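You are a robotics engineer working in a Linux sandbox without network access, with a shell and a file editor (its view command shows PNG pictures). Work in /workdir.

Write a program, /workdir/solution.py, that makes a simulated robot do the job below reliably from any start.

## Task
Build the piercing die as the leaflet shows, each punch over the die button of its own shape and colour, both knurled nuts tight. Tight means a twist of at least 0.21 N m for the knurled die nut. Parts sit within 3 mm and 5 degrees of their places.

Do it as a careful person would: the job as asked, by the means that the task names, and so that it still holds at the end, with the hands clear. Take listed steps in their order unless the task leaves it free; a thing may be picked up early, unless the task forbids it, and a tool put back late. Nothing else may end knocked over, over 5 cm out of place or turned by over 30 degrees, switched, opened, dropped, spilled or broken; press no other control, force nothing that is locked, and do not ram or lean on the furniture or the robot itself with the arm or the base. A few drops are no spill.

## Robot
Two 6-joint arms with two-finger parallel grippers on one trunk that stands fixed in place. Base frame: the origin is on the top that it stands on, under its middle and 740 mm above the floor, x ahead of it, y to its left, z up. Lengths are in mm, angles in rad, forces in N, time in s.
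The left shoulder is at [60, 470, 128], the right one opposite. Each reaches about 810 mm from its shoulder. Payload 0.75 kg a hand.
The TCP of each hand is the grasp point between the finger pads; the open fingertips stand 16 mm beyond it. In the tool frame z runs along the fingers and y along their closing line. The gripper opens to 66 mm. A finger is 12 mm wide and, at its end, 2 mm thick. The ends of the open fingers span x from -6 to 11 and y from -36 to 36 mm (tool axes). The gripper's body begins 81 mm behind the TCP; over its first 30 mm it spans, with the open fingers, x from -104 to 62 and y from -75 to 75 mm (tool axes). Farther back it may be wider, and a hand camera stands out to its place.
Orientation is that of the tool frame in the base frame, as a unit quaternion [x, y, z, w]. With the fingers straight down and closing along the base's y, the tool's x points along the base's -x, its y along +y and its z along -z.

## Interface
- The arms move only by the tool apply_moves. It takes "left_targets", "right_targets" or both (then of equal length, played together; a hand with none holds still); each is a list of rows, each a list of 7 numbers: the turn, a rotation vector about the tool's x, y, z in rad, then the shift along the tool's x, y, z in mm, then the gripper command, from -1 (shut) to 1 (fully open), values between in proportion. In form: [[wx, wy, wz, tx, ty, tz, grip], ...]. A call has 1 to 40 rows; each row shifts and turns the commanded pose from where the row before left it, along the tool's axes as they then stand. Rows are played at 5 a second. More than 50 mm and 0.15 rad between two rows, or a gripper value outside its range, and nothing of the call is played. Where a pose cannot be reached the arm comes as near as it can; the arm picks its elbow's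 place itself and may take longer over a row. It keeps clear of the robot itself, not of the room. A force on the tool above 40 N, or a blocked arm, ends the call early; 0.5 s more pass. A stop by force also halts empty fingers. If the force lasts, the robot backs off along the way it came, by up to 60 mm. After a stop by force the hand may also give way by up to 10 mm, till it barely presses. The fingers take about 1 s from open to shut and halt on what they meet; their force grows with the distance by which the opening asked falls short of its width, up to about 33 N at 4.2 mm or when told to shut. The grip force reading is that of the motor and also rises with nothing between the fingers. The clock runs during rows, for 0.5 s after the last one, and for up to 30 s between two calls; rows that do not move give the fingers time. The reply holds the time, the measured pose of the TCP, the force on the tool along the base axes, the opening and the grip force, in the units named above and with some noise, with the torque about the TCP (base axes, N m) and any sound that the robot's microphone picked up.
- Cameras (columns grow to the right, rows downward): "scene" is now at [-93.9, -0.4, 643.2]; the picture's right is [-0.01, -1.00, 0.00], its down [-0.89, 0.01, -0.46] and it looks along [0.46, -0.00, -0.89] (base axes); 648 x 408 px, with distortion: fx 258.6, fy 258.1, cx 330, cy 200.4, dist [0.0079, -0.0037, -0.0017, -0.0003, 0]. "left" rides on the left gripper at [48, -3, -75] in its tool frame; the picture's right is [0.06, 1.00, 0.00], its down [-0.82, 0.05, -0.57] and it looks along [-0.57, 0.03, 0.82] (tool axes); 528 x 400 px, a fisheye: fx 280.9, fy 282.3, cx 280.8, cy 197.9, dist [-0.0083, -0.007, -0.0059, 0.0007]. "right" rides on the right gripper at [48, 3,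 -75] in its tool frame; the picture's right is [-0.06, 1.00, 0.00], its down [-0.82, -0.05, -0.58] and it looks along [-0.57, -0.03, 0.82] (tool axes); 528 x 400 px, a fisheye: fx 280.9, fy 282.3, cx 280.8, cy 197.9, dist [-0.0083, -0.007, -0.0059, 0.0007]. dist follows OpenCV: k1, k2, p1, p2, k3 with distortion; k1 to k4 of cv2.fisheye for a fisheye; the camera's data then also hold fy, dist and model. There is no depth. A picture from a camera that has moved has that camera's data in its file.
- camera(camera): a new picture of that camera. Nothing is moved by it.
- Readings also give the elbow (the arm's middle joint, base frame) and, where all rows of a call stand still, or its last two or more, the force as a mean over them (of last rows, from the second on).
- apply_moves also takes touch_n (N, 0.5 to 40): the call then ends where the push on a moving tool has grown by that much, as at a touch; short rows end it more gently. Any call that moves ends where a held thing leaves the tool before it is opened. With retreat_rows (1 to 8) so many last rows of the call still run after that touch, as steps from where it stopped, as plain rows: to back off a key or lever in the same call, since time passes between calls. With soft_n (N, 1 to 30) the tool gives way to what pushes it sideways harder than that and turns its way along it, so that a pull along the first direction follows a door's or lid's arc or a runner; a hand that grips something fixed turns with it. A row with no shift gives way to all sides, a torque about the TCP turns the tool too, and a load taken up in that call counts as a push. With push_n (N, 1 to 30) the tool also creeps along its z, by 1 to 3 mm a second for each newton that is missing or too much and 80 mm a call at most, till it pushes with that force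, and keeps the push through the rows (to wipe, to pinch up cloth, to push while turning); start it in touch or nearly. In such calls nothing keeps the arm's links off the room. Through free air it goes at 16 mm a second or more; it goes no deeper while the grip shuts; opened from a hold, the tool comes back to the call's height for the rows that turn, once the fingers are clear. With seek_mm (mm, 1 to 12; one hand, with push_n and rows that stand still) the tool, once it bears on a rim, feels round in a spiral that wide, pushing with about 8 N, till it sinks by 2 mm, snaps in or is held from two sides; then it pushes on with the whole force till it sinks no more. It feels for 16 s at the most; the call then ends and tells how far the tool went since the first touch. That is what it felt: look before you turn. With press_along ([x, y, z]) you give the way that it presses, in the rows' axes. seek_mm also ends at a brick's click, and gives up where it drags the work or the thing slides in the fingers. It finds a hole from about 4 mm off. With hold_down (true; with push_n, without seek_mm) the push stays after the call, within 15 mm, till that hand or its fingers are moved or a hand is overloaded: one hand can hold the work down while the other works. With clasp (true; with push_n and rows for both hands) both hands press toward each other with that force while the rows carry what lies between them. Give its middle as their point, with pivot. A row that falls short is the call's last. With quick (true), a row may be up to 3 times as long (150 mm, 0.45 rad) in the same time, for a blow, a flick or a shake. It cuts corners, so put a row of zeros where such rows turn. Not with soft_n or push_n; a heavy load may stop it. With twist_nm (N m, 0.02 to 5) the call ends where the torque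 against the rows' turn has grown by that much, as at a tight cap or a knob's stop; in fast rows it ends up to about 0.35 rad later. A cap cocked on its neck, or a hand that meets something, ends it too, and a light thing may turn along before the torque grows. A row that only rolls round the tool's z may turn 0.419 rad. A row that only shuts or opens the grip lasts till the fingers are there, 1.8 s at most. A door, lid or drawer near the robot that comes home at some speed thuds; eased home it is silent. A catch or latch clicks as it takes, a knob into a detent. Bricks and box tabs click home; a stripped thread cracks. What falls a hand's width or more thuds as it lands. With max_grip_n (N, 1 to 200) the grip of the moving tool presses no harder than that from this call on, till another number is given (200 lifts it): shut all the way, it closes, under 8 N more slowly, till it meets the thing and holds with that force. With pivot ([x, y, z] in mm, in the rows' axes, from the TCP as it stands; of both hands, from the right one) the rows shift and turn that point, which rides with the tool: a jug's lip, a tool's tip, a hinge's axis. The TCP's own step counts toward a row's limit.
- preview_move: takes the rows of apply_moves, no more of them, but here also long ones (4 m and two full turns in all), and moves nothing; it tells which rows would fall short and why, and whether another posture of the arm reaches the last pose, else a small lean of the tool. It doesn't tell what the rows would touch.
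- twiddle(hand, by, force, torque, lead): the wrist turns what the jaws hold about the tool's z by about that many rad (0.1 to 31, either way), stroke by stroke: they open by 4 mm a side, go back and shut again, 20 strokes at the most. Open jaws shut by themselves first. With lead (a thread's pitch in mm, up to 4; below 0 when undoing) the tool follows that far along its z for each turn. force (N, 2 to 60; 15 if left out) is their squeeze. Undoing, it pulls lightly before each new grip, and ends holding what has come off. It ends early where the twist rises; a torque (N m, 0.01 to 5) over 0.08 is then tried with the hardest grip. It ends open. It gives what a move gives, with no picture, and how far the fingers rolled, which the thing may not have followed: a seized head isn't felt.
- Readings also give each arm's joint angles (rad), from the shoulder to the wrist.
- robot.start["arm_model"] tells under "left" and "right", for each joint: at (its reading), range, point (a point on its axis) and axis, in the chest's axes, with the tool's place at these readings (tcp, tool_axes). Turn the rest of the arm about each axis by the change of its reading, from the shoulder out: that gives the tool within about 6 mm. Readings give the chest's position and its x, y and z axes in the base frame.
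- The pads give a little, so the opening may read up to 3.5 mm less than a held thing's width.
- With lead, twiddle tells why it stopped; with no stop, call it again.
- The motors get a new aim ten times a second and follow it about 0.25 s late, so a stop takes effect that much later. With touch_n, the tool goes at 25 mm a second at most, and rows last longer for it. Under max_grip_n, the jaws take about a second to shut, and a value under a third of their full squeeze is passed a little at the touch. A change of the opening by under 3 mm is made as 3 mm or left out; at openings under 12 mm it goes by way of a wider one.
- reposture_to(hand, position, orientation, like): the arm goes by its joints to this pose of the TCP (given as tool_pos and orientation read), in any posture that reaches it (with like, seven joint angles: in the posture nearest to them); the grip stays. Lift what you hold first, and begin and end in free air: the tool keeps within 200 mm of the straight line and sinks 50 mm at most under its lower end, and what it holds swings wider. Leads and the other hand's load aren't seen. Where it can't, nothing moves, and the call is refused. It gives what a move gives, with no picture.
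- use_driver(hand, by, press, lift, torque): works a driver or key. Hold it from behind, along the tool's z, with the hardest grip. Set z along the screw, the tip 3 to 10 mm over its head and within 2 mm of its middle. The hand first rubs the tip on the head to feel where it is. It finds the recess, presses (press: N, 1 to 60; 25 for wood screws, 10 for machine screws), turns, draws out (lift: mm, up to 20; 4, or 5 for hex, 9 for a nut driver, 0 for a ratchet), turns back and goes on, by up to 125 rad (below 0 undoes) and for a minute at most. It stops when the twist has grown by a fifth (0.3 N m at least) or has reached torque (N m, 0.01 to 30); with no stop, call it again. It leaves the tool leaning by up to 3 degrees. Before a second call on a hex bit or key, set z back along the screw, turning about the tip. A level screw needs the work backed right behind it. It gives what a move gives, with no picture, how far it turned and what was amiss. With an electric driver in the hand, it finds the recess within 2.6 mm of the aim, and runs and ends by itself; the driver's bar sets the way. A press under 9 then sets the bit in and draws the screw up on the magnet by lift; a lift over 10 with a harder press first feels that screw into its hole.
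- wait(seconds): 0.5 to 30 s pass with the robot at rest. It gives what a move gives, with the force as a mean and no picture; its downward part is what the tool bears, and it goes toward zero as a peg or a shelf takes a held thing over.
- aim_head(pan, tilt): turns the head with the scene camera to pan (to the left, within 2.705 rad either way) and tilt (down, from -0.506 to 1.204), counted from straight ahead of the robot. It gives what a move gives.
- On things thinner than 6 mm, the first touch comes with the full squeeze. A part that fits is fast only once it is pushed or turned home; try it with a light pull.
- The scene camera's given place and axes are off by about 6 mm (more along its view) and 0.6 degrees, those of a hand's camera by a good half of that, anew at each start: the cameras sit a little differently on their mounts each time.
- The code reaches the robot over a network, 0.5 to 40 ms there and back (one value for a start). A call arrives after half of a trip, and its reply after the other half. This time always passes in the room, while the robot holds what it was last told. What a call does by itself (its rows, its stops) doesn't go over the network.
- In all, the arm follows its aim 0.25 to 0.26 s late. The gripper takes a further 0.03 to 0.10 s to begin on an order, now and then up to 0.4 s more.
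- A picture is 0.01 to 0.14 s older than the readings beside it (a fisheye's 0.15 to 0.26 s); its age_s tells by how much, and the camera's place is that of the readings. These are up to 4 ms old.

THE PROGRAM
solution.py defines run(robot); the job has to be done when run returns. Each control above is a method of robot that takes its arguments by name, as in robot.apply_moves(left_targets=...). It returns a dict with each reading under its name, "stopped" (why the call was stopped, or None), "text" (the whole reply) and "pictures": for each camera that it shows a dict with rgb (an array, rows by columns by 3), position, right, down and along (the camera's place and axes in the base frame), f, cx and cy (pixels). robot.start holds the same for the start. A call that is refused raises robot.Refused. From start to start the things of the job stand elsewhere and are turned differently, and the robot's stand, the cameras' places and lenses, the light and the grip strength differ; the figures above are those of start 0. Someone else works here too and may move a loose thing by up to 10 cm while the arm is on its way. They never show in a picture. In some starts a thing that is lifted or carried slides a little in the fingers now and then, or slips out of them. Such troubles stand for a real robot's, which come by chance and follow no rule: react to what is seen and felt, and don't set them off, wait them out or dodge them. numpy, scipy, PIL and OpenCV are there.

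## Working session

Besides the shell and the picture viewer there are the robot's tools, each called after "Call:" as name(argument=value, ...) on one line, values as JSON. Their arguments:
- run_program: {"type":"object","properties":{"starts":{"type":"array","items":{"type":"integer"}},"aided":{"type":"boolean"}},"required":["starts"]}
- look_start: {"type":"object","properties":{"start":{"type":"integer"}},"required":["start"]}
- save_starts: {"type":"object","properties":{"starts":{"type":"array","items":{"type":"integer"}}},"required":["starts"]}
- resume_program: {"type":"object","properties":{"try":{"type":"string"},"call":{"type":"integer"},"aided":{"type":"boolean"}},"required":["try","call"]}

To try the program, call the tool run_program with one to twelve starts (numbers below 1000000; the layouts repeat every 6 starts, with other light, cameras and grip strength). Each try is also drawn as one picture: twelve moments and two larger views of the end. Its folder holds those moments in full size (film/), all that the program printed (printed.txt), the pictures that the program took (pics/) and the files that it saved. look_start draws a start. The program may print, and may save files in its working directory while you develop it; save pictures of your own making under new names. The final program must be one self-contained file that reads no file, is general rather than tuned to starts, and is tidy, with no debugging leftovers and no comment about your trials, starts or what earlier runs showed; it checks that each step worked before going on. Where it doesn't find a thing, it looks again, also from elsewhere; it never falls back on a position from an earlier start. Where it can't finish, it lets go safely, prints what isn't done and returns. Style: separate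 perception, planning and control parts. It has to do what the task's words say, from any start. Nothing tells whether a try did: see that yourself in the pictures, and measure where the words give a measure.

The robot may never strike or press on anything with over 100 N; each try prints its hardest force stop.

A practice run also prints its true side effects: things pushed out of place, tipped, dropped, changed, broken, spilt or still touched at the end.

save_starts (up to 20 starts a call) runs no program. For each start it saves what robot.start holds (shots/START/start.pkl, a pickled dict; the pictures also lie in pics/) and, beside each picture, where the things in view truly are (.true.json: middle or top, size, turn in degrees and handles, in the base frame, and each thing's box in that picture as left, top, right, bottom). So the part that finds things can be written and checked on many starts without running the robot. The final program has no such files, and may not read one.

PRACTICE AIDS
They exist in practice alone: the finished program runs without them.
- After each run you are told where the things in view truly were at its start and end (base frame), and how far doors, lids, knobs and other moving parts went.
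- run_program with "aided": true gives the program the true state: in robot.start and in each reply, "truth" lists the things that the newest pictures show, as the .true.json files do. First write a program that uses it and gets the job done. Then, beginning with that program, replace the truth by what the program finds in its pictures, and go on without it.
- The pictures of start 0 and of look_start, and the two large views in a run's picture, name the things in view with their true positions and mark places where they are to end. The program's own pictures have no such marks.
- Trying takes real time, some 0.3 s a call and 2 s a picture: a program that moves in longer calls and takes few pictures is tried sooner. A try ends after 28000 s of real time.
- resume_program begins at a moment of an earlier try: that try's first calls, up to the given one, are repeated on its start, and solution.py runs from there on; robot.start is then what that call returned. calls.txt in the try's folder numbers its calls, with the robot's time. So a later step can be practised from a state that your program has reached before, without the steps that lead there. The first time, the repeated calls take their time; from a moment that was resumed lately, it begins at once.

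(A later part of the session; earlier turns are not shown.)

```bash
cd /workdir; python3 - <<'E'
import cv2,numpy as np
d='runs/052_start61/pics/'
ims=[]
for n in (1361,1370,1375,1391,1393,1540):
    im=cv2.imread(f'{d}{n}_left.png');cv2.putText(im,str(n),(200,20),0,.6,(0,255,255),2);ims.append(im[:300,60:480])
cv2.imwrite('/tmp/n61.png',np.vstack([np.hstack(ims[:3]),np.hstack(ims[3:])]))
E
sed -n 1583,1776p solution.py
```

```text
Leg = namedtuple('Leg', 'side hold goal final cost')
BEARINGS = 24
LEANS = np.array([0, *(side * lean for lean in (10, 20, 30, 40, 50, 90, 130, 140) for side in SIDES)]) * DEG
RELAY_COST = 7.0
HOVER = 70


def grip_opening(kind):
    return kind.width + 12


def touch_opening(kind):
    return 30 if kind.long else 17


def hold_of(bearing, lean, tips):
    """The tool's pose in a part's frame.  Fingers that lean take it higher up and reach past its axis."""
    aslant = abs(np.sin(lean))
    place = planar(0, 0, bearing * 2 * np.pi / BEARINGS, tips + 4 * aslant + 3 * max(0, -np.cos(lean)))
    return hand_at(place, lean) @ shift(z=4 * aslant ** 4)


class Planner:
    """Chooses arm and grasp for a part, and a stop on the table if no single grasp will do."""

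    def __init__(self, calibrations, world, thing, opening=None):
        kind = thing.kind
        self.calibrations, self.kind, self.table_top = calibrations, kind, world.table_top
        self.chart = Chart(world, thing)
        self.hand = hand_points(opening or grip_opening(kind))
        bearings = range(0, BEARINGS, BEARINGS // kind.closings if kind.closings else 1)
        self.holds = {grasp: hold_of(*grasp) for grasp in product(bearings, LEANS, kind.tips)}

    def is_free(self, points, margin):
        """Whether some points are over the table's top, with nothing within margin of them."""
        rows, columns = np.clip(np.round(cells(points)).astype(int), 0, np.subtract(WORKTOP.shape, 1)).T
        return self.chart.shortfall(points * (1, 1, 0), margin) <= 0 and self.table_top[rows, columns].mean() > 0.9

    def cost(self, side, pose, hold):
        """How awkward it is for an arm to hold the part like that at pose; inf if it can't."""
        calibration, tool = self.calibrations[side], pose @ hold
        slant = np.arccos(np.clip(-tool[2, 2], -1, 1))
        if slant > 53 * DEG or abs(tool[2, 1]) > 0.1 or calibration.kinematics.stretch(tool) > 0.975:
            return np.inf
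        points = carry(tool, self.hand)
        gap = pole_gap(points)
        if gap < 12 or self.chart.shortfall(points, 1.5) > -1:
            return np.inf
        loaded = np.vstack([self.hand, load_points(self.kind, invert(hold))])
        clear = shift(z=self.chart.lift(tool, loaded)) @ tool
        if posture(calibration, clear) is None:
            return np.inf
        joints = posture(calibration, tool)
        if joints is None:
            return np.inf
        flange, pivots, _ = calibration.kinematics.chain(joints)
        column = np.linalg.norm((carry(flange, self.hand) - pivots[0])[:, :2], axis=1).min()
        gap = min(gap, pole_gap(np.linspace(pivots[2], pivots[4], 12)) - 30)
        tight = sum(cost for margin, cost in ((4, 3), (7, 1), (12, 0.4)) if self.chart.shortfall(points, margin) > 0)
        sideways = np.hypot(*(carry(invert(pose), carry(tool, (48, 0, -75)))[:2]))
        strain = calibration.kinematics.stretch(clear) + 0.2 * self.kind.mass
        return (tight + (slant / (20 * DEG)) ** 2 + (max(0, strain - 0.87) / 0.06) ** 2
                + (max(0, 35 - gap) / 12) ** 2 + (max(0, 45 - sideways) / 12) ** 2 + 0.03 * joints[ROLL] ** 2
                + (max(0, 120 - column) / 8) ** 2 + 2 * joints[3] ** 2)

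    def table(self, pose, steepest=np.pi):
        """The cost of every grasp on the part at pose."""
        costs = {(side, bearing, lean, tips): 0.5 * self.kind.tips.index(tips) + self.cost(side, pose, hold)
                 for side, ((bearing, lean, tips), hold) in product(self.calibrations, self.holds.items())
                 if abs(lean) <= steepest}
        return {grasp: cost for grasp, cost in costs.items() if np.isfinite(cost)}

    def legs(self, takes, goal, puts, final):
        """All legs that join a way of taking the part with a way of putting it at goal, the best first."""
        period = BEARINGS // self.kind.turns if self.kind.turns else 1
        best = {}
        for (side, bearing, *rest), cost in puts.items():
            key = (side, bearing % period, *rest)
            best[key] = min(best.get(key, (np.inf, 0)), (cost, bearing))
        legs = []
        for (side, bearing, *rest), cost in takes.items():
            if (side, bearing % period, *rest) in best:
                more, ending = best[(side, bearing % period, *rest)]
                spin = turn(z=(ending - bearing) * 2 * np.pi / BEARINGS)
                legs.append(Leg(side, self.holds[(bearing, *rest)], goal @ spin, final, cost + more))
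        return sorted(legs, key=lambda leg: leg.cost)

    def spots(self, yaws, count, rest=np.eye(4)):
        """Free places on the table, in easy reach of both arms, where the part could be put."""
        footprint = load_points(self.kind, rest) * (1, 1, 0)
        spots = []
        for x, y, yaw in product(range(90, 360, 15), range(-300, 301, 15), yaws):
            spot = planar(x, y, yaw)
            points = carry(spot, footprint)
            if self.is_free(points, 12):
                reach = max(distance(spot, frame(position=calibration.kinematics.shoulder))
                            for calibration in self.calibrations.values())
                crowding = sum(30 for margin in (20, 30) if self.chart.shortfall(points, margin) > 0)
                spots.append((reach + crowding + max(0, 120 - pole_gap(points)), spot))
        chosen = []
        for _, spot in sorted(spots, key=lambda pair: pair[0]):
            if len(chosen) < count and all(distance(spot, other) > 50 or abs(heading(invert(other) @ spot)) > 0.3
                                           for other in chosen):
                chosen.append(spot)
        return [spot @ rest for spot in chosen]

    def resting_places(self, side, hold):
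        """Where an arm can put down the part that it holds: standing if that can be done, else lying."""
        places = []
        for rest in [np.eye(4), *self.kind.falls[:1]]:
            spots = self.spots(np.arange(12) * np.pi / 6, 60, rest)
            if rest[2, 2] < 0.9:
                spots = [spot @ turn(z=heading(hold) + half) for spot in spots for half in (0, np.pi)]
            costs = [self.cost(side, shift(z=4) @ spot, hold) for spot in spots]
            places += [spots[k] for k in np.argsort(costs)[:3] if np.isfinite(costs[k])]
        return places

    def way_to(self, leg, pose, start, rise):
        """A way from start down to the part, if there is one and it leads on to the leg's goal; else None."""
        calibration = self.calibrations[leg.side]
        loaded = np.vstack([hand_points(round(self.kind.width)), load_points(self.kind, invert(leg.hold))])
        hover = drawn_in(calibration, shift(z=HOVER) @ pose @ leg.hold, 0.975)
        there, onward = (next(routes(calibration, first, last, self.chart, points), None) for first, last, points in (
            (start, hover, hand_points(66)), (hover, shift(z=rise) @ leg.goal @ leg.hold, loaded)))
        return there + between(hover, pose @ leg.hold) if there and onward else None

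    def choose(self, pose, goal, passable, shunned=()):
        """The best leg that is passable and unlike the shunned ones, or None."""
        def like(leg, others):
            return sum(leg.side == other.side and leg.final == other.final
                       and np.linalg.norm(to_twist(invert(leg.hold) @ other.hold)[3:]) < 0.2 for other in others)

        def rank(leg):
            return leg.cost + 0.75 * like(leg, shunned) ** 2

        barred = []
        for thorough, patience in ((False, 12), (True, 50)):
            for leg in sorted(self.plan(pose, goal, thorough), key=rank):
                if len(barred) < patience and not like(leg, barred):
                    if passable(leg):
                        return leg
                    barred.append(leg)
        return None

    def plan(self, pose, goal, thorough):
        """First legs for getting the part from pose to goal; unless thorough, only the promising sorts of them."""
        legs = self.legs(self.table(pose, 0), goal, self.table(goal, 0), True)
        if legs and legs[0].cost < 0.7 and not thorough:
            return legs
        takes, puts = self.table(pose), self.table(goal, 0 if self.kind is NUT else np.pi)
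        legs = self.legs(takes, goal, puts, True)
        relay = RELAY_COST * (2 if self.kind.shape.height > 2 * self.kind.width else 1)
        first, last = heading(pose), heading(goal)
        yaws = [first + share * wrap(last - first) for share in (0.5, 0.25, 0.75)] if self.kind.long else [last]
        for spot in self.spots(yaws, 3) if thorough or not legs or legs[0].cost > relay - 2 else ():
            stops = self.table(spot)
            for onward in self.legs(stops, goal, puts, True)[:1]:
                legs += [leg._replace(cost=leg.cost + relay + onward.cost)
                         for leg in self.legs(takes, spot, stops, False)]
        if tilt(pose) > 0.3 and (thorough or len(legs) < 3):
            legs += self.turnings(takes, self.kind.falls[0] if pose[2, 2] < -0.9 else pose)
        return legs

    def turnings(self, takes, lying):
        """Legs that lay a fallen part where and how it can be stood up from."""
        legs = []
        for spot in self.spots(np.arange(6) * np.pi / 3, 12, shift(*-lying[:2, 3]) @ lying):
            for onward in sorted(self.table(spot, 1).values())[:1]:
                legs += [leg._replace(cost=leg.cost + 4 * RELAY_COST + onward)
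                         for leg in self.legs(takes, spot, self.table(spot), False)]
        return legs

    def way_out(self, pose):
        """The shift over the table that brings a boxed-in part most into the open."""
        points = load_points(self.kind, pose)

        def merit(way):
            unhindered = all(self.chart.shortfall(points + share * way + 3 * UP, 0) <= 0
                             for share in (0.3, 0.5, 0.75, 1))
            room = sum(self.is_free(points + way, margin) for margin in (4, 8, 12, 20, 30, 40))
            inward = -np.linalg.norm(points.mean(0) + way - (200, 0, 0))
            return 10 * unhindered + room + (inward - np.linalg.norm(way)) / 60

        return max((np.r_[way, 0] for length in (25, 45, 70, 100) for way in polygon(2 * length, 24)), key=merit)

    def touches(self, pose):
        """Arms, each with a hold that rests both fingertips on top of the part; the best first."""
        corners, middle = carry(pose, self.kind.shape.corners), carry(pose, self.kind.shape.middle)
        along = np.diff(carry(pose, self.kind.shape.core), axis=0)[0]
        place = planar(*middle[:2], np.arctan2(-along[0], along[1]), 12 if self.kind.long else corners[:, 2].max())
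        holds = [invert(pose) @ hand_at(place @ turn(z=half), lean) for half, lean in product((0, np.pi), LEANS[:7])]
        costs = [(self.cost(side, pose, hold), side, hold) for side, hold in product(self.calibrations, holds)]
        return [(side, hold) for cost, side, hold in sorted(costs, key=lambda option: option[0]) if np.isfinite(cost)]
```

View /tmp/n61.png

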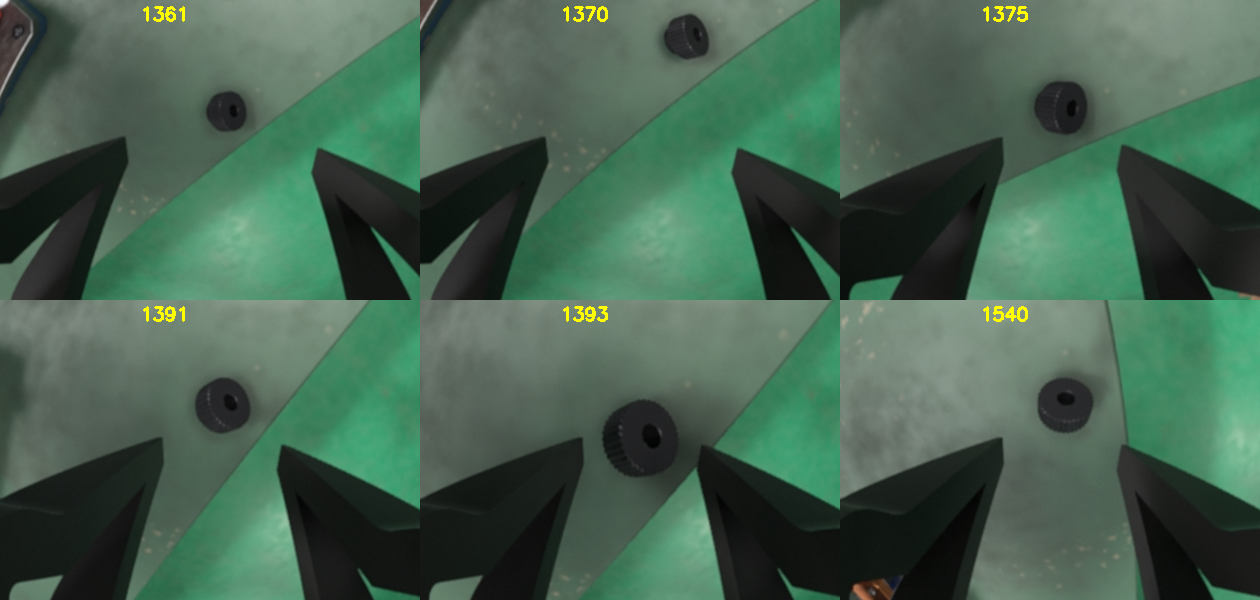

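```bash
cd /workdir && cmp solution.py /tmp/solution_052.py && echo same; wc -l src/*.py; cat src/10_shapes.py
```

```text
same
   133 src/00_head.py
   345 src/10_shapes.py
   238 src/20_perception.py
   235 src/25_survey.py
   214 src/30_arm.py
   275 src/35_world.py
   344 src/40_planning.py
   303 src/50_control.py
   416 src/55_skills.py
   250 src/60_job.py
  2753 total

# ============================================================== part models

BASE_TOP, BLOCK_TOP, PIN_TOP = 22.0, 35.0, 50.0
STATION_X = {'round': -34.0, 'diamond': 0.0, 'cross': 34.0}
PILLAR_X, STUD_X, PIN_X, PIN_Y = 85.0, 58.0, 58.0, -10.0
BEVEL = 0.6
TIP_X, TIP_Z = 3.4, 16.0


def rectangle(length, width, corner=0.0, x=0.0, y=0.0):
    a, b = length / 2, width / 2
    half = [(a, corner - b), (a, b - corner), (a - corner, b), (corner - a, b)] if corner \
        else [(a, -b), (a, b)]
    return np.vstack([half, -np.array(half)]) + (x, y)


def polygon(diameter, sides, x=0.0, y=0.0, phase=0.0):
    angles = phase + np.arange(sides) * 2 * np.pi / sides
    return np.c_[np.cos(angles), np.sin(angles)] * diameter / 2 + (x, y)


def cross(span, arm, x=0.0):
    a, b = span / 2, arm / 2
    half = [(a, -b), (a, b), (b, b), (b, a), (-b, a), (-b, b)]
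    return np.vstack([half, -np.array(half)]) + (x, 0)


Solid = namedtuple('Solid', 'normals offsets centre radius corners')
Edges = namedtuple('Edges', 'points tangents rises labels')


def convex(corners):
    """The convex solid that has these corners."""
    corners = np.asarray(corners, float)
    planes = np.unique(np.round(ConvexHull(corners).equations, 5) + 0.0, axis=0)
    centre = (corners.min(0) + corners.max(0)) / 2
    return Solid(planes[:, :3], -planes[:, 3], centre, np.linalg.norm(corners - centre, axis=1).max(), corners)


class Shape:
    """The visible edges of a thing, true to within its roughness, and the convex solids that it fills."""

    def __init__(self, spacing=1.5, most_per_line=200, roughness=0.0):
        self.spacing, self.most_per_line, self.roughness = spacing, most_per_line, roughness
        self.pieces, self.rods, self.solids = [], [], []

    def _add(self, points, tangents, rise, label):
        count = len(points)
        self.pieces.append(Edges(points, tangents, np.full(count, float(rise)), np.full(count, label)))

    def line(self, start, end, rise=0.0, label='edge'):
        """A straight edge; rise is the height of a parallel edge that may be taken for it."""
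        start, end = np.array(start, float), np.array(end, float)
        length = np.linalg.norm(end - start)
        count = int(np.clip((length - 2) / self.spacing, 1, self.most_per_line))
        along = (1 + (length - 2) * (np.arange(count) + 0.5) / count) / length
        self._add(start + along[:, None] * (end - start),
                  np.tile((end - start) / length, (count, 1)), rise, label)

    def outline(self, corners, z, rise=0.0, label='edge'):
        for start, end in zip(corners, np.roll(corners, -1, 0)):
            self.line((*start, z), (*end, z), rise, label)

    def rim(self, diameter, z, x=0.0, y=0.0, rise=0.0, label='edge'):
        count = max(12, int(np.pi * diameter / self.spacing))
        ring = polygon(2, count)
        self._add(np.c_[ring * diameter / 2 + (x, y), np.full(count, z)],
                  np.c_[-ring[:, 1], ring[:, 0], np.zeros(count)], rise, label)

    def fill(self, corners, low, high):
        self.hull([(*corner, z) for corner in corners for z in (low, high)])

    def hull(self, corners):
        self.solids.append(convex(corners))

    def block(self, corners, low, high, uprights=True, label='edge'):
        self.outline(corners, high, label=label)
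        self.outline(corners, low, high - low, label)
        self.fill(corners, low, high)
        for corner in corners if uprights else ():
            self.line((*corner, low), (*corner, high), label=label)

    def plate(self, length, width, corner, height):
        """A slab with cut corners and a bevel round its top."""
        top = rectangle(length - 2 * BEVEL, width - 2 * BEVEL, corner)
        self.outline(top, height)
        self.outline(rectangle(length, width, corner), 1.5, height)
        self.fill(top, 0, height - BEVEL)

    def rod(self, diameter, low, high, x=0.0, y=0.0, top=None, foot=None, label='edge'):
        """A cylinder; top and foot are the diameters of its end faces, 0 if they don't show."""
        top, foot = (diameter if end is None else end for end in (top, foot))
        if top:
            self.rim(top, high, x, y, label=label)
        if foot:
            self.rim(foot, low, x, y, high - low, label)
        self.rods.append((x, y, diameter / 2, low, high, label))
        self.fill(polygon(diameter, 16, x, y), low, high)

    def station(self, kind, z, x=0.0, play=0.0):
        """The opening that a punch goes through."""
        if kind == 'round':
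            self.rim(14.8 + play, z, x, label=kind)
        elif kind == 'diamond':
            self.outline(polygon(18.6 + 1.4 * play, 4, x), z, label=kind)
        else:
            self.outline(cross(16.7 + play, 8.2 + play, x), z, label=kind)

    @cached_property
    def fixed_edges(self):
        return Edges(*(np.concatenate(column) for column in zip(*self.pieces)))

    def edges(self, eye):
        """All edges, with the outlines of the cylinders as they look from eye."""
        pieces = [self.fixed_edges]
        for x, y, radius, low, high, label in self.rods:
            away = max(np.hypot(eye[0] - x, eye[1] - y), 1.001 * radius)
            bearing = np.arctan2(eye[1] - y, eye[0] - x)
            heights = np.arange(low + 1.5, high - 1, self.spacing)
            count = len(heights)
            for angle in bearing + np.arccos(radius / away) * np.array([-1, 1]):
                foot = (x + radius * np.cos(angle), y + radius * np.sin(angle))
                pieces.append(Edges(np.c_[np.tile(foot, (count, 1)), heights], np.tile(UP, (count, 1)),
                                    np.zeros(count), np.full(count, label)))
        return Edges(*(np.concatenate(column) for column in zip(*pieces)))

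    @cached_property
    def corners(self):
        return np.vstack([solid.corners for solid in self.solids])

    @cached_property
    def bounds(self):
        return self.corners.min(0), self.corners.max(0)

    @property
    def middle(self):
        return np.mean(self.bounds, 0)

    @property
    def height(self):
        return self.bounds[1][2]

    @property
    def core(self):
        """Points along the shape's longest way through."""
        size = np.ptp(self.corners, axis=0)
        return self.middle + np.outer(np.linspace(-0.42, 0.42, 10), size * (size == size.max()))


def base_shape():
    shape = Shape(2.0)
    shape.plate(216.6, 96.2, 7.7, BASE_TOP)
    for x in STATION_X.values():
        shape.outline(rectangle(25.9, 25.9, x=x), BASE_TOP, label='pocket')
    for side in (-1, 1):
        shape.rim(17, BASE_TOP, side * PILLAR_X, label='bore')
        shape.block(rectangle(13.3, 41.5, x=side * 58.2), BASE_TOP, BLOCK_TOP)
        shape.rim(5.7, PIN_TOP - 0.4, side * PIN_X, PIN_Y, label='pin')
        shape.fill(polygon(7, 8, side * PIN_X, PIN_Y), BLOCK_TOP, PIN_TOP - 0.4)
        for y in (-35.1, 35.1):
            shape.block(polygon(12.6, 6, side * 94.2, y, np.pi / 2), BASE_TOP, BASE_TOP + 2, False, 'bolt')
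    return shape


def rack_shape():
    shape = Shape(2.0)
    shape.plate(202, 39.4, 3.0, 33)
    for side in (-1, 1):
        shape.block(rectangle(16, 38, x=side * 109), 0, 4, False)
    return shape


def pillar_shape():
    shape = Shape()
    shape.rod(15.9, 1.5, 99.6, top=0)
    shape.rim(15.9, 99.6, rise=2)
    shape.rim(13.8, 101.4)
    shape.fill(polygon(13.8, 12), 0, 101.4)
    return shape


def button_shape(kind):
    shape = Shape(1.2)
    shape.block(rectangle(24.2, 24.2), 0.4, 19)
    shape.station(kind, 19, play=-0.8)
    return shape


def stripper_shape():
    shape = Shape(1.5, 36)
    shape.plate(132.3, 42, 3.7, 10)
    for kind, x in STATION_X.items():
        shape.station(kind, 9.8, x, -0.8)
    for side in (-1, 1):
        shape.rim(8.3, 9.8, side * PIN_X, PIN_Y, label='pin')
    return shape


def spring_shape():
    shape = Shape(1.2, roughness=0.4)
    shape.rod(26.6, 1.8, 43.3)
    shape.rim(16.2, 43.3, label='bore')
    return shape


def punch_plate_shape():
    shape = Shape(1.5, 44)
    shape.plate(202.3, 40, 5.6, 12)
    for kind, x in STATION_X.items():
        shape.station(kind, 12.4, x, 0.6)
    for side in (-1, 1):
        shape.rim(16.2, 11.6, side * PILLAR_X, label='bore')
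        shape.rod(7.6, 12, 46.5, side * STUD_X, top=6, foot=0, label='stud')
    return shape


def punch_shape(kind):
    shape = Shape(1.0)
    shape.rod(22, 40, 50, top=21.5)
    if kind == 'round':
        shape.rod(13, 0, 40, top=0, label='shank')
    else:
        shape.block(polygon(16.1, 4) if kind == 'diamond' else rectangle(15, 6.4), 0, 40, label='shank')
    if kind == 'cross':
        shape.block(rectangle(6.4, 15), 0, 40, label='shank')
    return shape


def shoe_shape():
    shape = Shape(1.2, 36)
    shape.plate(202.3, 40, 5.6, 12)
    for side in (-1, 1):
        shape.rim(16.2, 11.3, side * PILLAR_X, label='bore')
        shape.rim(9.2, 11.3, side * STUD_X, label='bore')
    shape.rod(18.4, 12, 31.5)
    shape.rim(16.8, 32.6)
    return shape


def nut_shape():
    shape = Shape(1.2, roughness=0.15)
    shape.rod(27.4, 7.5, 19)
    shape.rim(8.6, 19, label='bore')
    shape.rod(18, 0, 7.5, top=0)
    return shape


def robot_shape(shoulders):
    """The head's pole and the feet of the arms."""
    shape = Shape()
    shape.fill(polygon(104, 16), 0, 40)
    shape.fill(rectangle(72, 72), 0, 80)
    shape.hull([(x, y, 0) for x in (-26, 26) for y in (-24, 24)]
               + [(x, y, 400) for x in (-120, -45) for y in (-20, 20)])
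    for x, y, _ in shoulders:
        shape.fill(rectangle(204, 204, 58, x, y), 0, 22)
        shape.fill(polygon(160, 16, x, y), 0, 170)
        shape.fill(rectangle(150, 110, x=x - 125, y=y), 0, 90)
    return shape


@lru_cache(maxsize=128)
def finger_shape(gap):
    """Both fingers in the tool's frame; the solids are a little oversize."""
    shape = Shape()
    for side in (-1, 1):
        def at(x, y, z):
            return (x + TIP_X, side * (y + gap / 2), z)
        shape.line(at(2, 0, 16), at(-5, 0, 16.4))
        shape.line(at(-5, 0, 16.4), at(-25.5, 5.6, -40))
        shape.line(at(4.9, 1.7, 16), at(12, 17.5, -20))
        shape.hull([at(x, y, 17) for x in (-6, 6) for y in (-0.5, 2.7)]
                   + [at(x, y, -22) for x in (-20, 13.5) for y in (3.2, 19.5)]
                   + [at(x, y, -38) for x in (-26, 17) for y in (4.8, 23)])
        shape.hull([at(x, y, -38) for x in (-26, 20) for y in (4.8, 24)]
                   + [at(x, y, z) for x in (-31, 30) for y in (5.5, 27) for z in (-46, -62)])
    return shape


def toppled(degrees, height, spin=0.0):
    """The pose of a part that has fallen over, with the middle of its foot at that height."""
    return shift(z=height) @ turn(y=degrees * DEG) @ turn(z=spin * DEG)


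# turns: how many equal positions a kind has about its upright axis, 0 for any.
# closings: in how many directions the jaws can close on it, 0 for any.
# width: how wide it is where the fingers take it.  tips: how high above its foot they may end, the best first.
# falls: how it may come to lie.  reversible: whether either end may be its top.
class Kind(namedtuple('Kind', 'name shape tint turns closings width tips mass falls reversible',
                      defaults=(0, (), 0, (), False))):
    @property
    def long(self):
        return self.closings == 2

    @property
    def tall(self):
        return self.tips[0] > 20

    @property
    def keyed(self):
        """Whether it is round where it is held, yet fits only when turned the right way."""
        return bool(self.turns) and not self.closings


BASE = Kind('die base', base_shape(), 'light', 1, 0)
RACK = Kind('rack', rack_shape(), 'cream', 2, 0)
PILLAR = Kind('pillar', pillar_shape(), 'metal', 0, 0, 16, (52, 68, 84), 0.15, [toppled(90, 8)], True)
STRIPPER = Kind('stripper', stripper_shape(), 'bronze', 1, 2, 42, (2,), 0.2)
SPRING = Kind('spring', spring_shape(), 'red', 0, 0, 27, (27,), 0.05, [toppled(90, 13.5)], True)
PLATE = Kind('punch plate', punch_plate_shape(), 'light', 1, 2, 40, (2.2,), 0.3)
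SHOE = Kind('top shoe', shoe_shape(), 'blue', 2, 2, 40, (2.2,), 0.3)
NUT = Kind('nut', nut_shape(), 'dark', 0, 0, 27.5, (4,), 0.04, [toppled(90, 13.8), toppled(180, 19)])
STATION_TINTS = {'round': 'yellow', 'diamond': 'dark', 'cross': 'blue'}
PUNCH_FALLS = {'round': [toppled(84, 6.8)], 'diamond': [toppled(83, 6.1, 45)],
               'cross': [toppled(85.5, 7.9), toppled(85.5, 8.1, 45)]}
BUTTONS = {name: Kind(name + ' button', button_shape(name), tint, 4, 4, 24, (8.5,), 0.05, [toppled(90, 12)], True)
           for name, tint in STATION_TINTS.items()}
PUNCHES = {name: Kind(name + ' punch', punch_shape(name), tint, 0 if name == 'round' else 4, 0, 22, (42,), 0.05,
                      PUNCH_FALLS[name]) for name, tint in STATION_TINTS.items()}
RACK_SOCKETS = [shift(x, 0, 5) for x in (-81, -41, 0, 41, 81)]

# place: where a part ends, in the die's frame.  entry: how far above that it first engages.
# release: how far above that it is let go, to be pressed or screwed home.  doubt: how well the place is known.
Seat = namedtuple('Seat', 'kind place entry release doubt', defaults=(0, 1))
SIDES = (-1, 1)
STEPS = [
    [Seat(PILLAR, shift(side * PILLAR_X, 0, 4), 18) for side in SIDES],
    [Seat(BUTTONS[name], shift(x, 0, 12), 10, 4) for name, x in STATION_X.items()],
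    [Seat(STRIPPER, shift(0, 0, BLOCK_TOP), 15)],
    [Seat(SPRING, shift(side * PILLAR_X, 0, BASE_TOP), 83) for side in SIDES],
    [Seat(PLATE, shift(0, 0, 67), 38)],
    [Seat(PUNCHES[name], shift(x, 0, 39), 40) for name, x in STATION_X.items()],
    [Seat(SHOE, shift(0, 0, 89), 24)],
    [Seat(NUT, shift(side * STUD_X, 0, 101), 12, 9) for side in SIDES],
]

# Twists are read from the wrist's motor, so they include its own friction.
STIFF_TWIST, LEAST_TWIST, SNUG_TWIST, FIRM_TWIST = 0.3, 0.33, 0.36, 0.43
# The nuts are done up in turn, so that the shoe stays level: the one most of its way, the other until it
# bears and back a little, then both hard.  run: how far a nut is turned at most.  ease: how far back again.
Tightening = namedtuple('Tightening', 'seat twist run ease', defaults=(FIRM_TWIST, 90, 0))
FIRST_NUT, SECOND_NUT = STEPS[-1]
TIGHTENINGS = [Tightening(FIRST_NUT, SNUG_TWIST, 27, 3.5), Tightening(SECOND_NUT, SNUG_TWIST, ease=3.5),
               Tightening(FIRST_NUT), Tightening(SECOND_NUT), Tightening(FIRST_NUT)]
```

```bash
cd /workdir && cat src/40_planning.py
```

```text
# ================================================================= planning

OPEN_GAP = 66.0
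DOWN = turn(y=np.pi)
FINGER_SECTIONS = np.array([(16, -1.6, 8.4, 0, 2.5), (-22, -16, 16.5, 3.7, 19), (-38, -22, 20, 5.3, 23),
                            (-46, -27, 33, 5.5, 27), (-70, -27, 33, 5.5, 27)])
HAND_BOXES = [((-33, 33), (-76, 76), (-115, -70)), ((-38, 38), (-40, 40), (-235, -115)),
              ((38, 66), (-14, 14), (-100, -68)), ((-104, -33), (-30, 30), (-125, -81))]
TRANSIT_MARGIN, TRANSIT_HEADROOM, TRANSIT_FLOOR = 14, 22, 55


def hand_at(place, lean=0.0):
    """The tool's pose with its fingertips at place, pointing down and leaning about their closing line."""
    return place @ DOWN @ turn(y=lean) @ shift(-TIP_X, 0, -TIP_Z)


def looking_at(point, reach, yaw, lean=0.0):
    """The tool's pose that shows a point from that far off, in the part of the picture free of fingers."""
    axes = planar(0, 0, yaw) @ DOWN @ turn(y=lean)
    return shift(*point) @ axes @ shift(reach * np.sin(0.3) - 48, 0, 75 - reach * np.cos(0.3))


def between(start, end, stride=25.0, swing=0.12):
    """Evenly spaced poses from just after start to end."""
    vector = vector_of(start[:3, :3].T @ end[:3, :3])
    count = int(max(1, np.ceil(distance(start, end) / stride), np.ceil(np.linalg.norm(vector) / swing)))
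    return [frame(start[:3, :3] @ rotation_of(vector * share), start[:3, 3] + share * (end - start)[:3, 3])
            for share in np.arange(1, count + 1) / count]


def box_points(spans, spacing):
    axes = [np.linspace(low, high, int(np.ceil((high - low) / spacing)) + 1) for low, high in spans]
    points = np.stack(np.meshgrid(*axes, indexing='ij'), -1).reshape(-1, 3)
    return points[((points == points.min(0)) | (points == points.max(0))).any(1)]


@lru_cache(maxsize=64)
def hand_points(gap):
    """Points on the outside of the hand, in the tool's frame."""
    points = [box_points(spans, 12) for spans in HAND_BOXES]
    for z in np.arange(16, -70, -4.0):
        x0, x1, y0, y1 = (np.interp(-z, -FINGER_SECTIONS[:, 0], column) for column in FINGER_SECTIONS.T[1:])
        for side in SIDES:
            points.append(box_points(((x0, x1), (y0 + gap / 2, y1 + gap / 2), (z, z)), 6) * (1, side, 1))
    return np.vstack(points)


def load_points(kind, held):
    """Points on the outside of a held part, in the tool's frame."""
    return carry(held, np.vstack([kind.shape.fixed_edges.points[::3], kind.shape.corners]))


def pole_gap(points):
    """How near some points come to the head's pole, which leans back."""
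    ahead = points[:, 0] - 24 + 0.12 * np.maximum(points[:, 2] - 80, 0)
    return np.hypot(np.maximum(ahead, 0), np.maximum(np.abs(points[:, 1]) - 23, 0)).min()


class Chart:
    """How high things stand above each spot of the table.

    Whatever borders the open ground is taken to lean back from the work as steeply as the leaflet does.
    """

    FINE = 2

    def __init__(self, world, *without):
        border = BETWEEN_ARMS & ~world.ground
        depth = np.cumsum(border, axis=0) * CELL
        slopes = np.minimum(2.2 * np.abs(depth - depth[len(depth) // 2]) + 10, 255) * border
        self.heights = np.kron(slopes, np.ones((self.FINE, self.FINE))).astype(np.uint8)
        solids = [carry(pose, solid.corners) for shape, pose in world.bodies(*without) for solid in shape.solids]
        for corners in sorted(solids, key=lambda corners: corners[:, 2].max()):
            if corners[:, 2].max() < 255:
                paint(self.heights, cells(corners)[:, ::-1] * self.FINE, round(corners[:, 2].max()))
        self._grown = {}

    def shortfall(self, points, margin):
        """By how much some points would have to rise to clear all that lies within margin of them."""
        if margin not in self._grown:
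            self._grown[margin] = cv2.dilate(self.heights, disc(round(margin / CELL * self.FINE)))
        at = np.clip(np.round(cells(points) * self.FINE).astype(int), 0, np.subtract(self.heights.shape, 1))
        return float((self._grown[margin][at[:, 0], at[:, 1]] - points[:, 2]).max())

    def lift(self, pose, points):
        """How far to raise the tool from pose for it to travel freely, also over parts that have been moved."""
        points = carry(pose, points)
        return max(0.0, self.shortfall(points, TRANSIT_MARGIN) + TRANSIT_HEADROOM, TRANSIT_FLOOR - points[:, 2].min())


def posture(calibration, target, spare=0.1):
    """The joints that put the tool at target with so much of their ranges to spare, or None."""
    kinematics = calibration.kinematics
    if kinematics.stretch(target) > 0.985:
        return None
    joints = calibration.solve(target, kinematics.seed(target))
    if joints is None or np.abs(joints[3]) > 1.3 or joints[4] < 0.2:
        return None
    low, high = kinematics.limits[:, 0] + spare, kinematics.limits[:, 1] - spare
    return joints if (joints > low).all() and (joints < high).all() else None


def drawn_in(calibration, pose, stretch=0.96):
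    """The pose, moved toward the shoulder until the arm needs no more than that share of its length."""
    kinematics = calibration.kinematics
    inward = (kinematics.shoulder - pose[:3, 3]) * (1, 1, 0)
    for _ in range(30):
        if kinematics.stretch(pose) > stretch:
            pose = shift(*(0.015 * inward)) @ pose
    return pose


def unwound(kinematics, pose, last_roll):
    """The pose, rolled back if the wrist would pass the end of its range on its way from last_roll."""
    roll = last_roll + wrap(kinematics.seed(pose)[ROLL] - last_roll)
    return pose @ turn(z=kinematics.sense * (np.clip(roll, -2.88, 2.88) - roll))


def swing(calibration, postures):
    """The tool's poses as the joints go evenly through some postures."""
    poses = []
    for start, end in zip(postures, postures[1:]):
        count = int(np.ceil(np.abs((end - start) / (0.055, 0.06, 0.07, 0.1, 0.1, 0.11)).max() + 1e-6))
        poses += [calibration.pose(start + (end - start) * k / count) for k in range(1, count + 1)]
    return poses


def routes(calibration, start, target, chart, points):
    """Ways for the tool from start to target: straight up, across by the joints, straight down."""
    clear = [shift(z=chart.lift(pose, points)) @ pose for pose in (start, target)]
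    rolls = [calibration.kinematics.seed(pose)[ROLL] for pose in clear]
    room = min(25, min(pole_gap(carry(pose, points)) for pose in (start, target)) - 2)
    for detour, (rise, stretch) in product((0, 70, 140), ((0, 0.985), (25, 0.96), (55, 0.96), (95, 0.96), (25, 0.85),
                                                         (70, 0.85), (70, 0.75), (130, 0.8))):
        top = max(pose[2, 3] for pose in clear) + rise
        raised = [drawn_in(calibration, shift(x=detour * (pose[0, 3] < 150), z=top - pose[2, 3] if rise else 0) @ pose,
                           stretch) for pose in clear]
        raised = [unwound(calibration.kinematics, pose, roll) for pose, roll in zip(raised, rolls)]
        postures = [posture(calibration, pose, spare) for pose, spare in zip(raised, (0, 0.1))]
        if any(joints is None or abs(joints[ROLL] - roll) > np.pi for joints, roll in zip(postures, rolls)):
            continue
        across = between(clear[0], raised[0]) + swing(calibration, postures) + between(raised[1], clear[1])
        swept = [carry(pose, points) for pose in across]
        if all(chart.shortfall(at, TRANSIT_MARGIN - 3) < 6 - TRANSIT_HEADROOM and pole_gap(at) > room for at in swept):
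            poses = [start, *between(start, clear[0], 15), *across, *between(clear[1], target, 15)]
            yield [pose for before, pose in zip(poses, poses[1:])
                   if not np.allclose(before, pose, atol=2e-3)] or [target]


# A leg carries a part to goal; hold is the tool's pose in the part's frame.
Leg = namedtuple('Leg', 'side hold goal final cost')
BEARINGS = 24
LEANS = np.array([0, *(side * lean for lean in (10, 20, 30, 40, 50, 90, 130, 140) for side in SIDES)]) * DEG
RELAY_COST = 7.0
HOVER = 70


def grip_opening(kind):
    return kind.width + 12


def touch_opening(kind):
    return 30 if kind.long else 17


def hold_of(bearing, lean, tips):
    """The tool's pose in a part's frame.  Fingers that lean take it higher up and reach past its axis."""
    aslant = abs(np.sin(lean))
    place = planar(0, 0, bearing * 2 * np.pi / BEARINGS, tips + 4 * aslant + 3 * max(0, -np.cos(lean)))
    return hand_at(place, lean) @ shift(z=4 * aslant ** 4)


class Planner:
    """Chooses arm and grasp for a part, and a stop on the table if no single grasp will do."""

    def __init__(self, calibrations, world, thing, opening=None):
        kind = thing.kind
        self.calibrations, self.kind, self.table_top = calibrations, kind, world.table_top
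        self.chart = Chart(world, thing)
        self.hand = hand_points(opening or grip_opening(kind))
        bearings = range(0, BEARINGS, BEARINGS // kind.closings if kind.closings else 1)
        self.holds = {grasp: hold_of(*grasp) for grasp in product(bearings, LEANS, kind.tips)}

    def is_free(self, points, margin):
        """Whether some points are over the table's top, with nothing within margin of them."""
        rows, columns = np.clip(np.round(cells(points)).astype(int), 0, np.subtract(WORKTOP.shape, 1)).T
        return self.chart.shortfall(points * (1, 1, 0), margin) <= 0 and self.table_top[rows, columns].mean() > 0.9

    def cost(self, side, pose, hold):
        """How awkward it is for an arm to hold the part like that at pose; inf if it can't."""
        calibration, tool = self.calibrations[side], pose @ hold
        slant = np.arccos(np.clip(-tool[2, 2], -1, 1))
        if slant > 53 * DEG or abs(tool[2, 1]) > 0.1 or calibration.kinematics.stretch(tool) > 0.975:
            return np.inf
        points = carry(tool, self.hand)
        gap = pole_gap(points)
        if gap < 12 or self.chart.shortfall(points, 1.5) > -1:
            return np.inf
        loaded = np.vstack([self.hand, load_points(self.kind, invert(hold))])
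        clear = shift(z=self.chart.lift(tool, loaded)) @ tool
        if posture(calibration, clear) is None:
            return np.inf
        joints = posture(calibration, tool)
        if joints is None:
            return np.inf
        flange, pivots, _ = calibration.kinematics.chain(joints)
        column = np.linalg.norm((carry(flange, self.hand) - pivots[0])[:, :2], axis=1).min()
        gap = min(gap, pole_gap(np.linspace(pivots[2], pivots[4], 12)) - 30)
        tight = sum(cost for margin, cost in ((4, 3), (7, 1), (12, 0.4)) if self.chart.shortfall(points, margin) > 0)
        sideways = np.hypot(*(carry(invert(pose), carry(tool, (48, 0, -75)))[:2]))
        strain = calibration.kinematics.stretch(clear) + 0.2 * self.kind.mass
        return (tight + (slant / (20 * DEG)) ** 2 + (max(0, strain - 0.87) / 0.06) ** 2
                + (max(0, 35 - gap) / 12) ** 2 + (max(0, 45 - sideways) / 12) ** 2 + 0.03 * joints[ROLL] ** 2
                + (max(0, 120 - column) / 8) ** 2 + 2 * joints[3] ** 2)

    def table(self, pose, steepest=np.pi):
        """The cost of every grasp on the part at pose."""
        costs = {(side, bearing, lean, tips): 0.5 * self.kind.tips.index(tips) + self.cost(side, pose, hold)
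                 for side, ((bearing, lean, tips), hold) in product(self.calibrations, self.holds.items())
                 if abs(lean) <= steepest}
        return {grasp: cost for grasp, cost in costs.items() if np.isfinite(cost)}

    def legs(self, takes, goal, puts, final):
        """All legs that join a way of taking the part with a way of putting it at goal, the best first."""
        period = BEARINGS // self.kind.turns if self.kind.turns else 1
        best = {}
        for (side, bearing, *rest), cost in puts.items():
            key = (side, bearing % period, *rest)
            best[key] = min(best.get(key, (np.inf, 0)), (cost, bearing))
        legs = []
        for (side, bearing, *rest), cost in takes.items():
            if (side, bearing % period, *rest) in best:
                more, ending = best[(side, bearing % period, *rest)]
                spin = turn(z=(ending - bearing) * 2 * np.pi / BEARINGS)
                legs.append(Leg(side, self.holds[(bearing, *rest)], goal @ spin, final, cost + more))
        return sorted(legs, key=lambda leg: leg.cost)

    def spots(self, yaws, count, rest=np.eye(4)):
        """Free places on the table, in easy reach of both arms, where the part could be put."""
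        footprint = load_points(self.kind, rest) * (1, 1, 0)
        spots = []
        for x, y, yaw in product(range(90, 360, 15), range(-300, 301, 15), yaws):
            spot = planar(x, y, yaw)
            points = carry(spot, footprint)
            if self.is_free(points, 12):
                reach = max(distance(spot, frame(position=calibration.kinematics.shoulder))
                            for calibration in self.calibrations.values())
                crowding = sum(30 for margin in (20, 30) if self.chart.shortfall(points, margin) > 0)
                spots.append((reach + crowding + max(0, 120 - pole_gap(points)), spot))
        chosen = []
        for _, spot in sorted(spots, key=lambda pair: pair[0]):
            if len(chosen) < count and all(distance(spot, other) > 50 or abs(heading(invert(other) @ spot)) > 0.3
                                           for other in chosen):
                chosen.append(spot)
        return [spot @ rest for spot in chosen]

    def resting_places(self, side, hold):
        """Where an arm can put down the part that it holds: standing if that can be done, else lying."""
        places = []
        for rest in [np.eye(4), *self.kind.falls[:1]]:
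            spots = self.spots(np.arange(12) * np.pi / 6, 60, rest)
            if rest[2, 2] < 0.9:
                spots = [spot @ turn(z=heading(hold) + half) for spot in spots for half in (0, np.pi)]
            costs = [self.cost(side, shift(z=4) @ spot, hold) for spot in spots]
            places += [spots[k] for k in np.argsort(costs)[:3] if np.isfinite(costs[k])]
        return places

    def way_to(self, leg, pose, start, rise):
        """A way from start down to the part, if there is one and it leads on to the leg's goal; else None."""
        calibration = self.calibrations[leg.side]
        loaded = np.vstack([hand_points(round(self.kind.width)), load_points(self.kind, invert(leg.hold))])
        hover = drawn_in(calibration, shift(z=HOVER) @ pose @ leg.hold, 0.975)
        there, onward = (next(routes(calibration, first, last, self.chart, points), None) for first, last, points in (
            (start, hover, hand_points(66)), (hover, shift(z=rise) @ leg.goal @ leg.hold, loaded)))
        return there + between(hover, pose @ leg.hold) if there and onward else None

    def choose(self, pose, goal, passable, shunned=()):
        """The best leg that is passable and unlike the shunned ones, or None."""
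        def like(leg, others):
            return sum(leg.side == other.side and leg.final == other.final
                       and np.linalg.norm(to_twist(invert(leg.hold) @ other.hold)[3:]) < 0.2 for other in others)

        def rank(leg):
            return leg.cost + 0.75 * like(leg, shunned) ** 2

        barred = []
        for thorough, patience in ((False, 12), (True, 50)):
            for leg in sorted(self.plan(pose, goal, thorough), key=rank):
                if len(barred) < patience and not like(leg, barred):
                    if passable(leg):
                        return leg
                    barred.append(leg)
        return None

    def plan(self, pose, goal, thorough):
        """First legs for getting the part from pose to goal; unless thorough, only the promising sorts of them."""
        legs = self.legs(self.table(pose, 0), goal, self.table(goal, 0), True)
        if legs and legs[0].cost < 0.7 and not thorough:
            return legs
        takes, puts = self.table(pose), self.table(goal, 0 if self.kind is NUT else np.pi)
        legs = self.legs(takes, goal, puts, True)
        relay = RELAY_COST * (2 if self.kind.shape.height > 2 * self.kind.width else 1)
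        first, last = heading(pose), heading(goal)
        yaws = [first + share * wrap(last - first) for share in (0.5, 0.25, 0.75)] if self.kind.long else [last]
        for spot in self.spots(yaws, 3) if thorough or not legs or legs[0].cost > relay - 2 else ():
            stops = self.table(spot)
            for onward in self.legs(stops, goal, puts, True)[:1]:
                legs += [leg._replace(cost=leg.cost + relay + onward.cost)
                         for leg in self.legs(takes, spot, stops, False)]
        if tilt(pose) > 0.3 and (thorough or len(legs) < 3):
            legs += self.turnings(takes, self.kind.falls[0] if pose[2, 2] < -0.9 else pose)
        return legs

    def turnings(self, takes, lying):
        """Legs that lay a fallen part where and how it can be stood up from."""
        legs = []
        for spot in self.spots(np.arange(6) * np.pi / 3, 12, shift(*-lying[:2, 3]) @ lying):
            for onward in sorted(self.table(spot, 1).values())[:1]:
                legs += [leg._replace(cost=leg.cost + 4 * RELAY_COST + onward)
                         for leg in self.legs(takes, spot, self.table(spot), False)]
        return legs

    def way_out(self, pose):
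        """The shift over the table that brings a boxed-in part most into the open."""
        points = load_points(self.kind, pose)

        def merit(way):
            unhindered = all(self.chart.shortfall(points + share * way + 3 * UP, 0) <= 0
                             for share in (0.3, 0.5, 0.75, 1))
            room = sum(self.is_free(points + way, margin) for margin in (4, 8, 12, 20, 30, 40))
            inward = -np.linalg.norm(points.mean(0) + way - (200, 0, 0))
            return 10 * unhindered + room + (inward - np.linalg.norm(way)) / 60

        return max((np.r_[way, 0] for length in (25, 45, 70, 100) for way in polygon(2 * length, 24)), key=merit)

    def touches(self, pose):
        """Arms, each with a hold that rests both fingertips on top of the part; the best first."""
        corners, middle = carry(pose, self.kind.shape.corners), carry(pose, self.kind.shape.middle)
        along = np.diff(carry(pose, self.kind.shape.core), axis=0)[0]
        place = planar(*middle[:2], np.arctan2(-along[0], along[1]), 12 if self.kind.long else corners[:, 2].max())
        holds = [invert(pose) @ hand_at(place @ turn(z=half), lean) for half, lean in product((0, np.pi), LEANS[:7])]
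        costs = [(self.cost(side, pose, hold), side, hold) for side, hold in product(self.calibrations, holds)]
        return [(side, hold) for cost, side, hold in sorted(costs, key=lambda option: option[0]) if np.isfinite(cost)]
```

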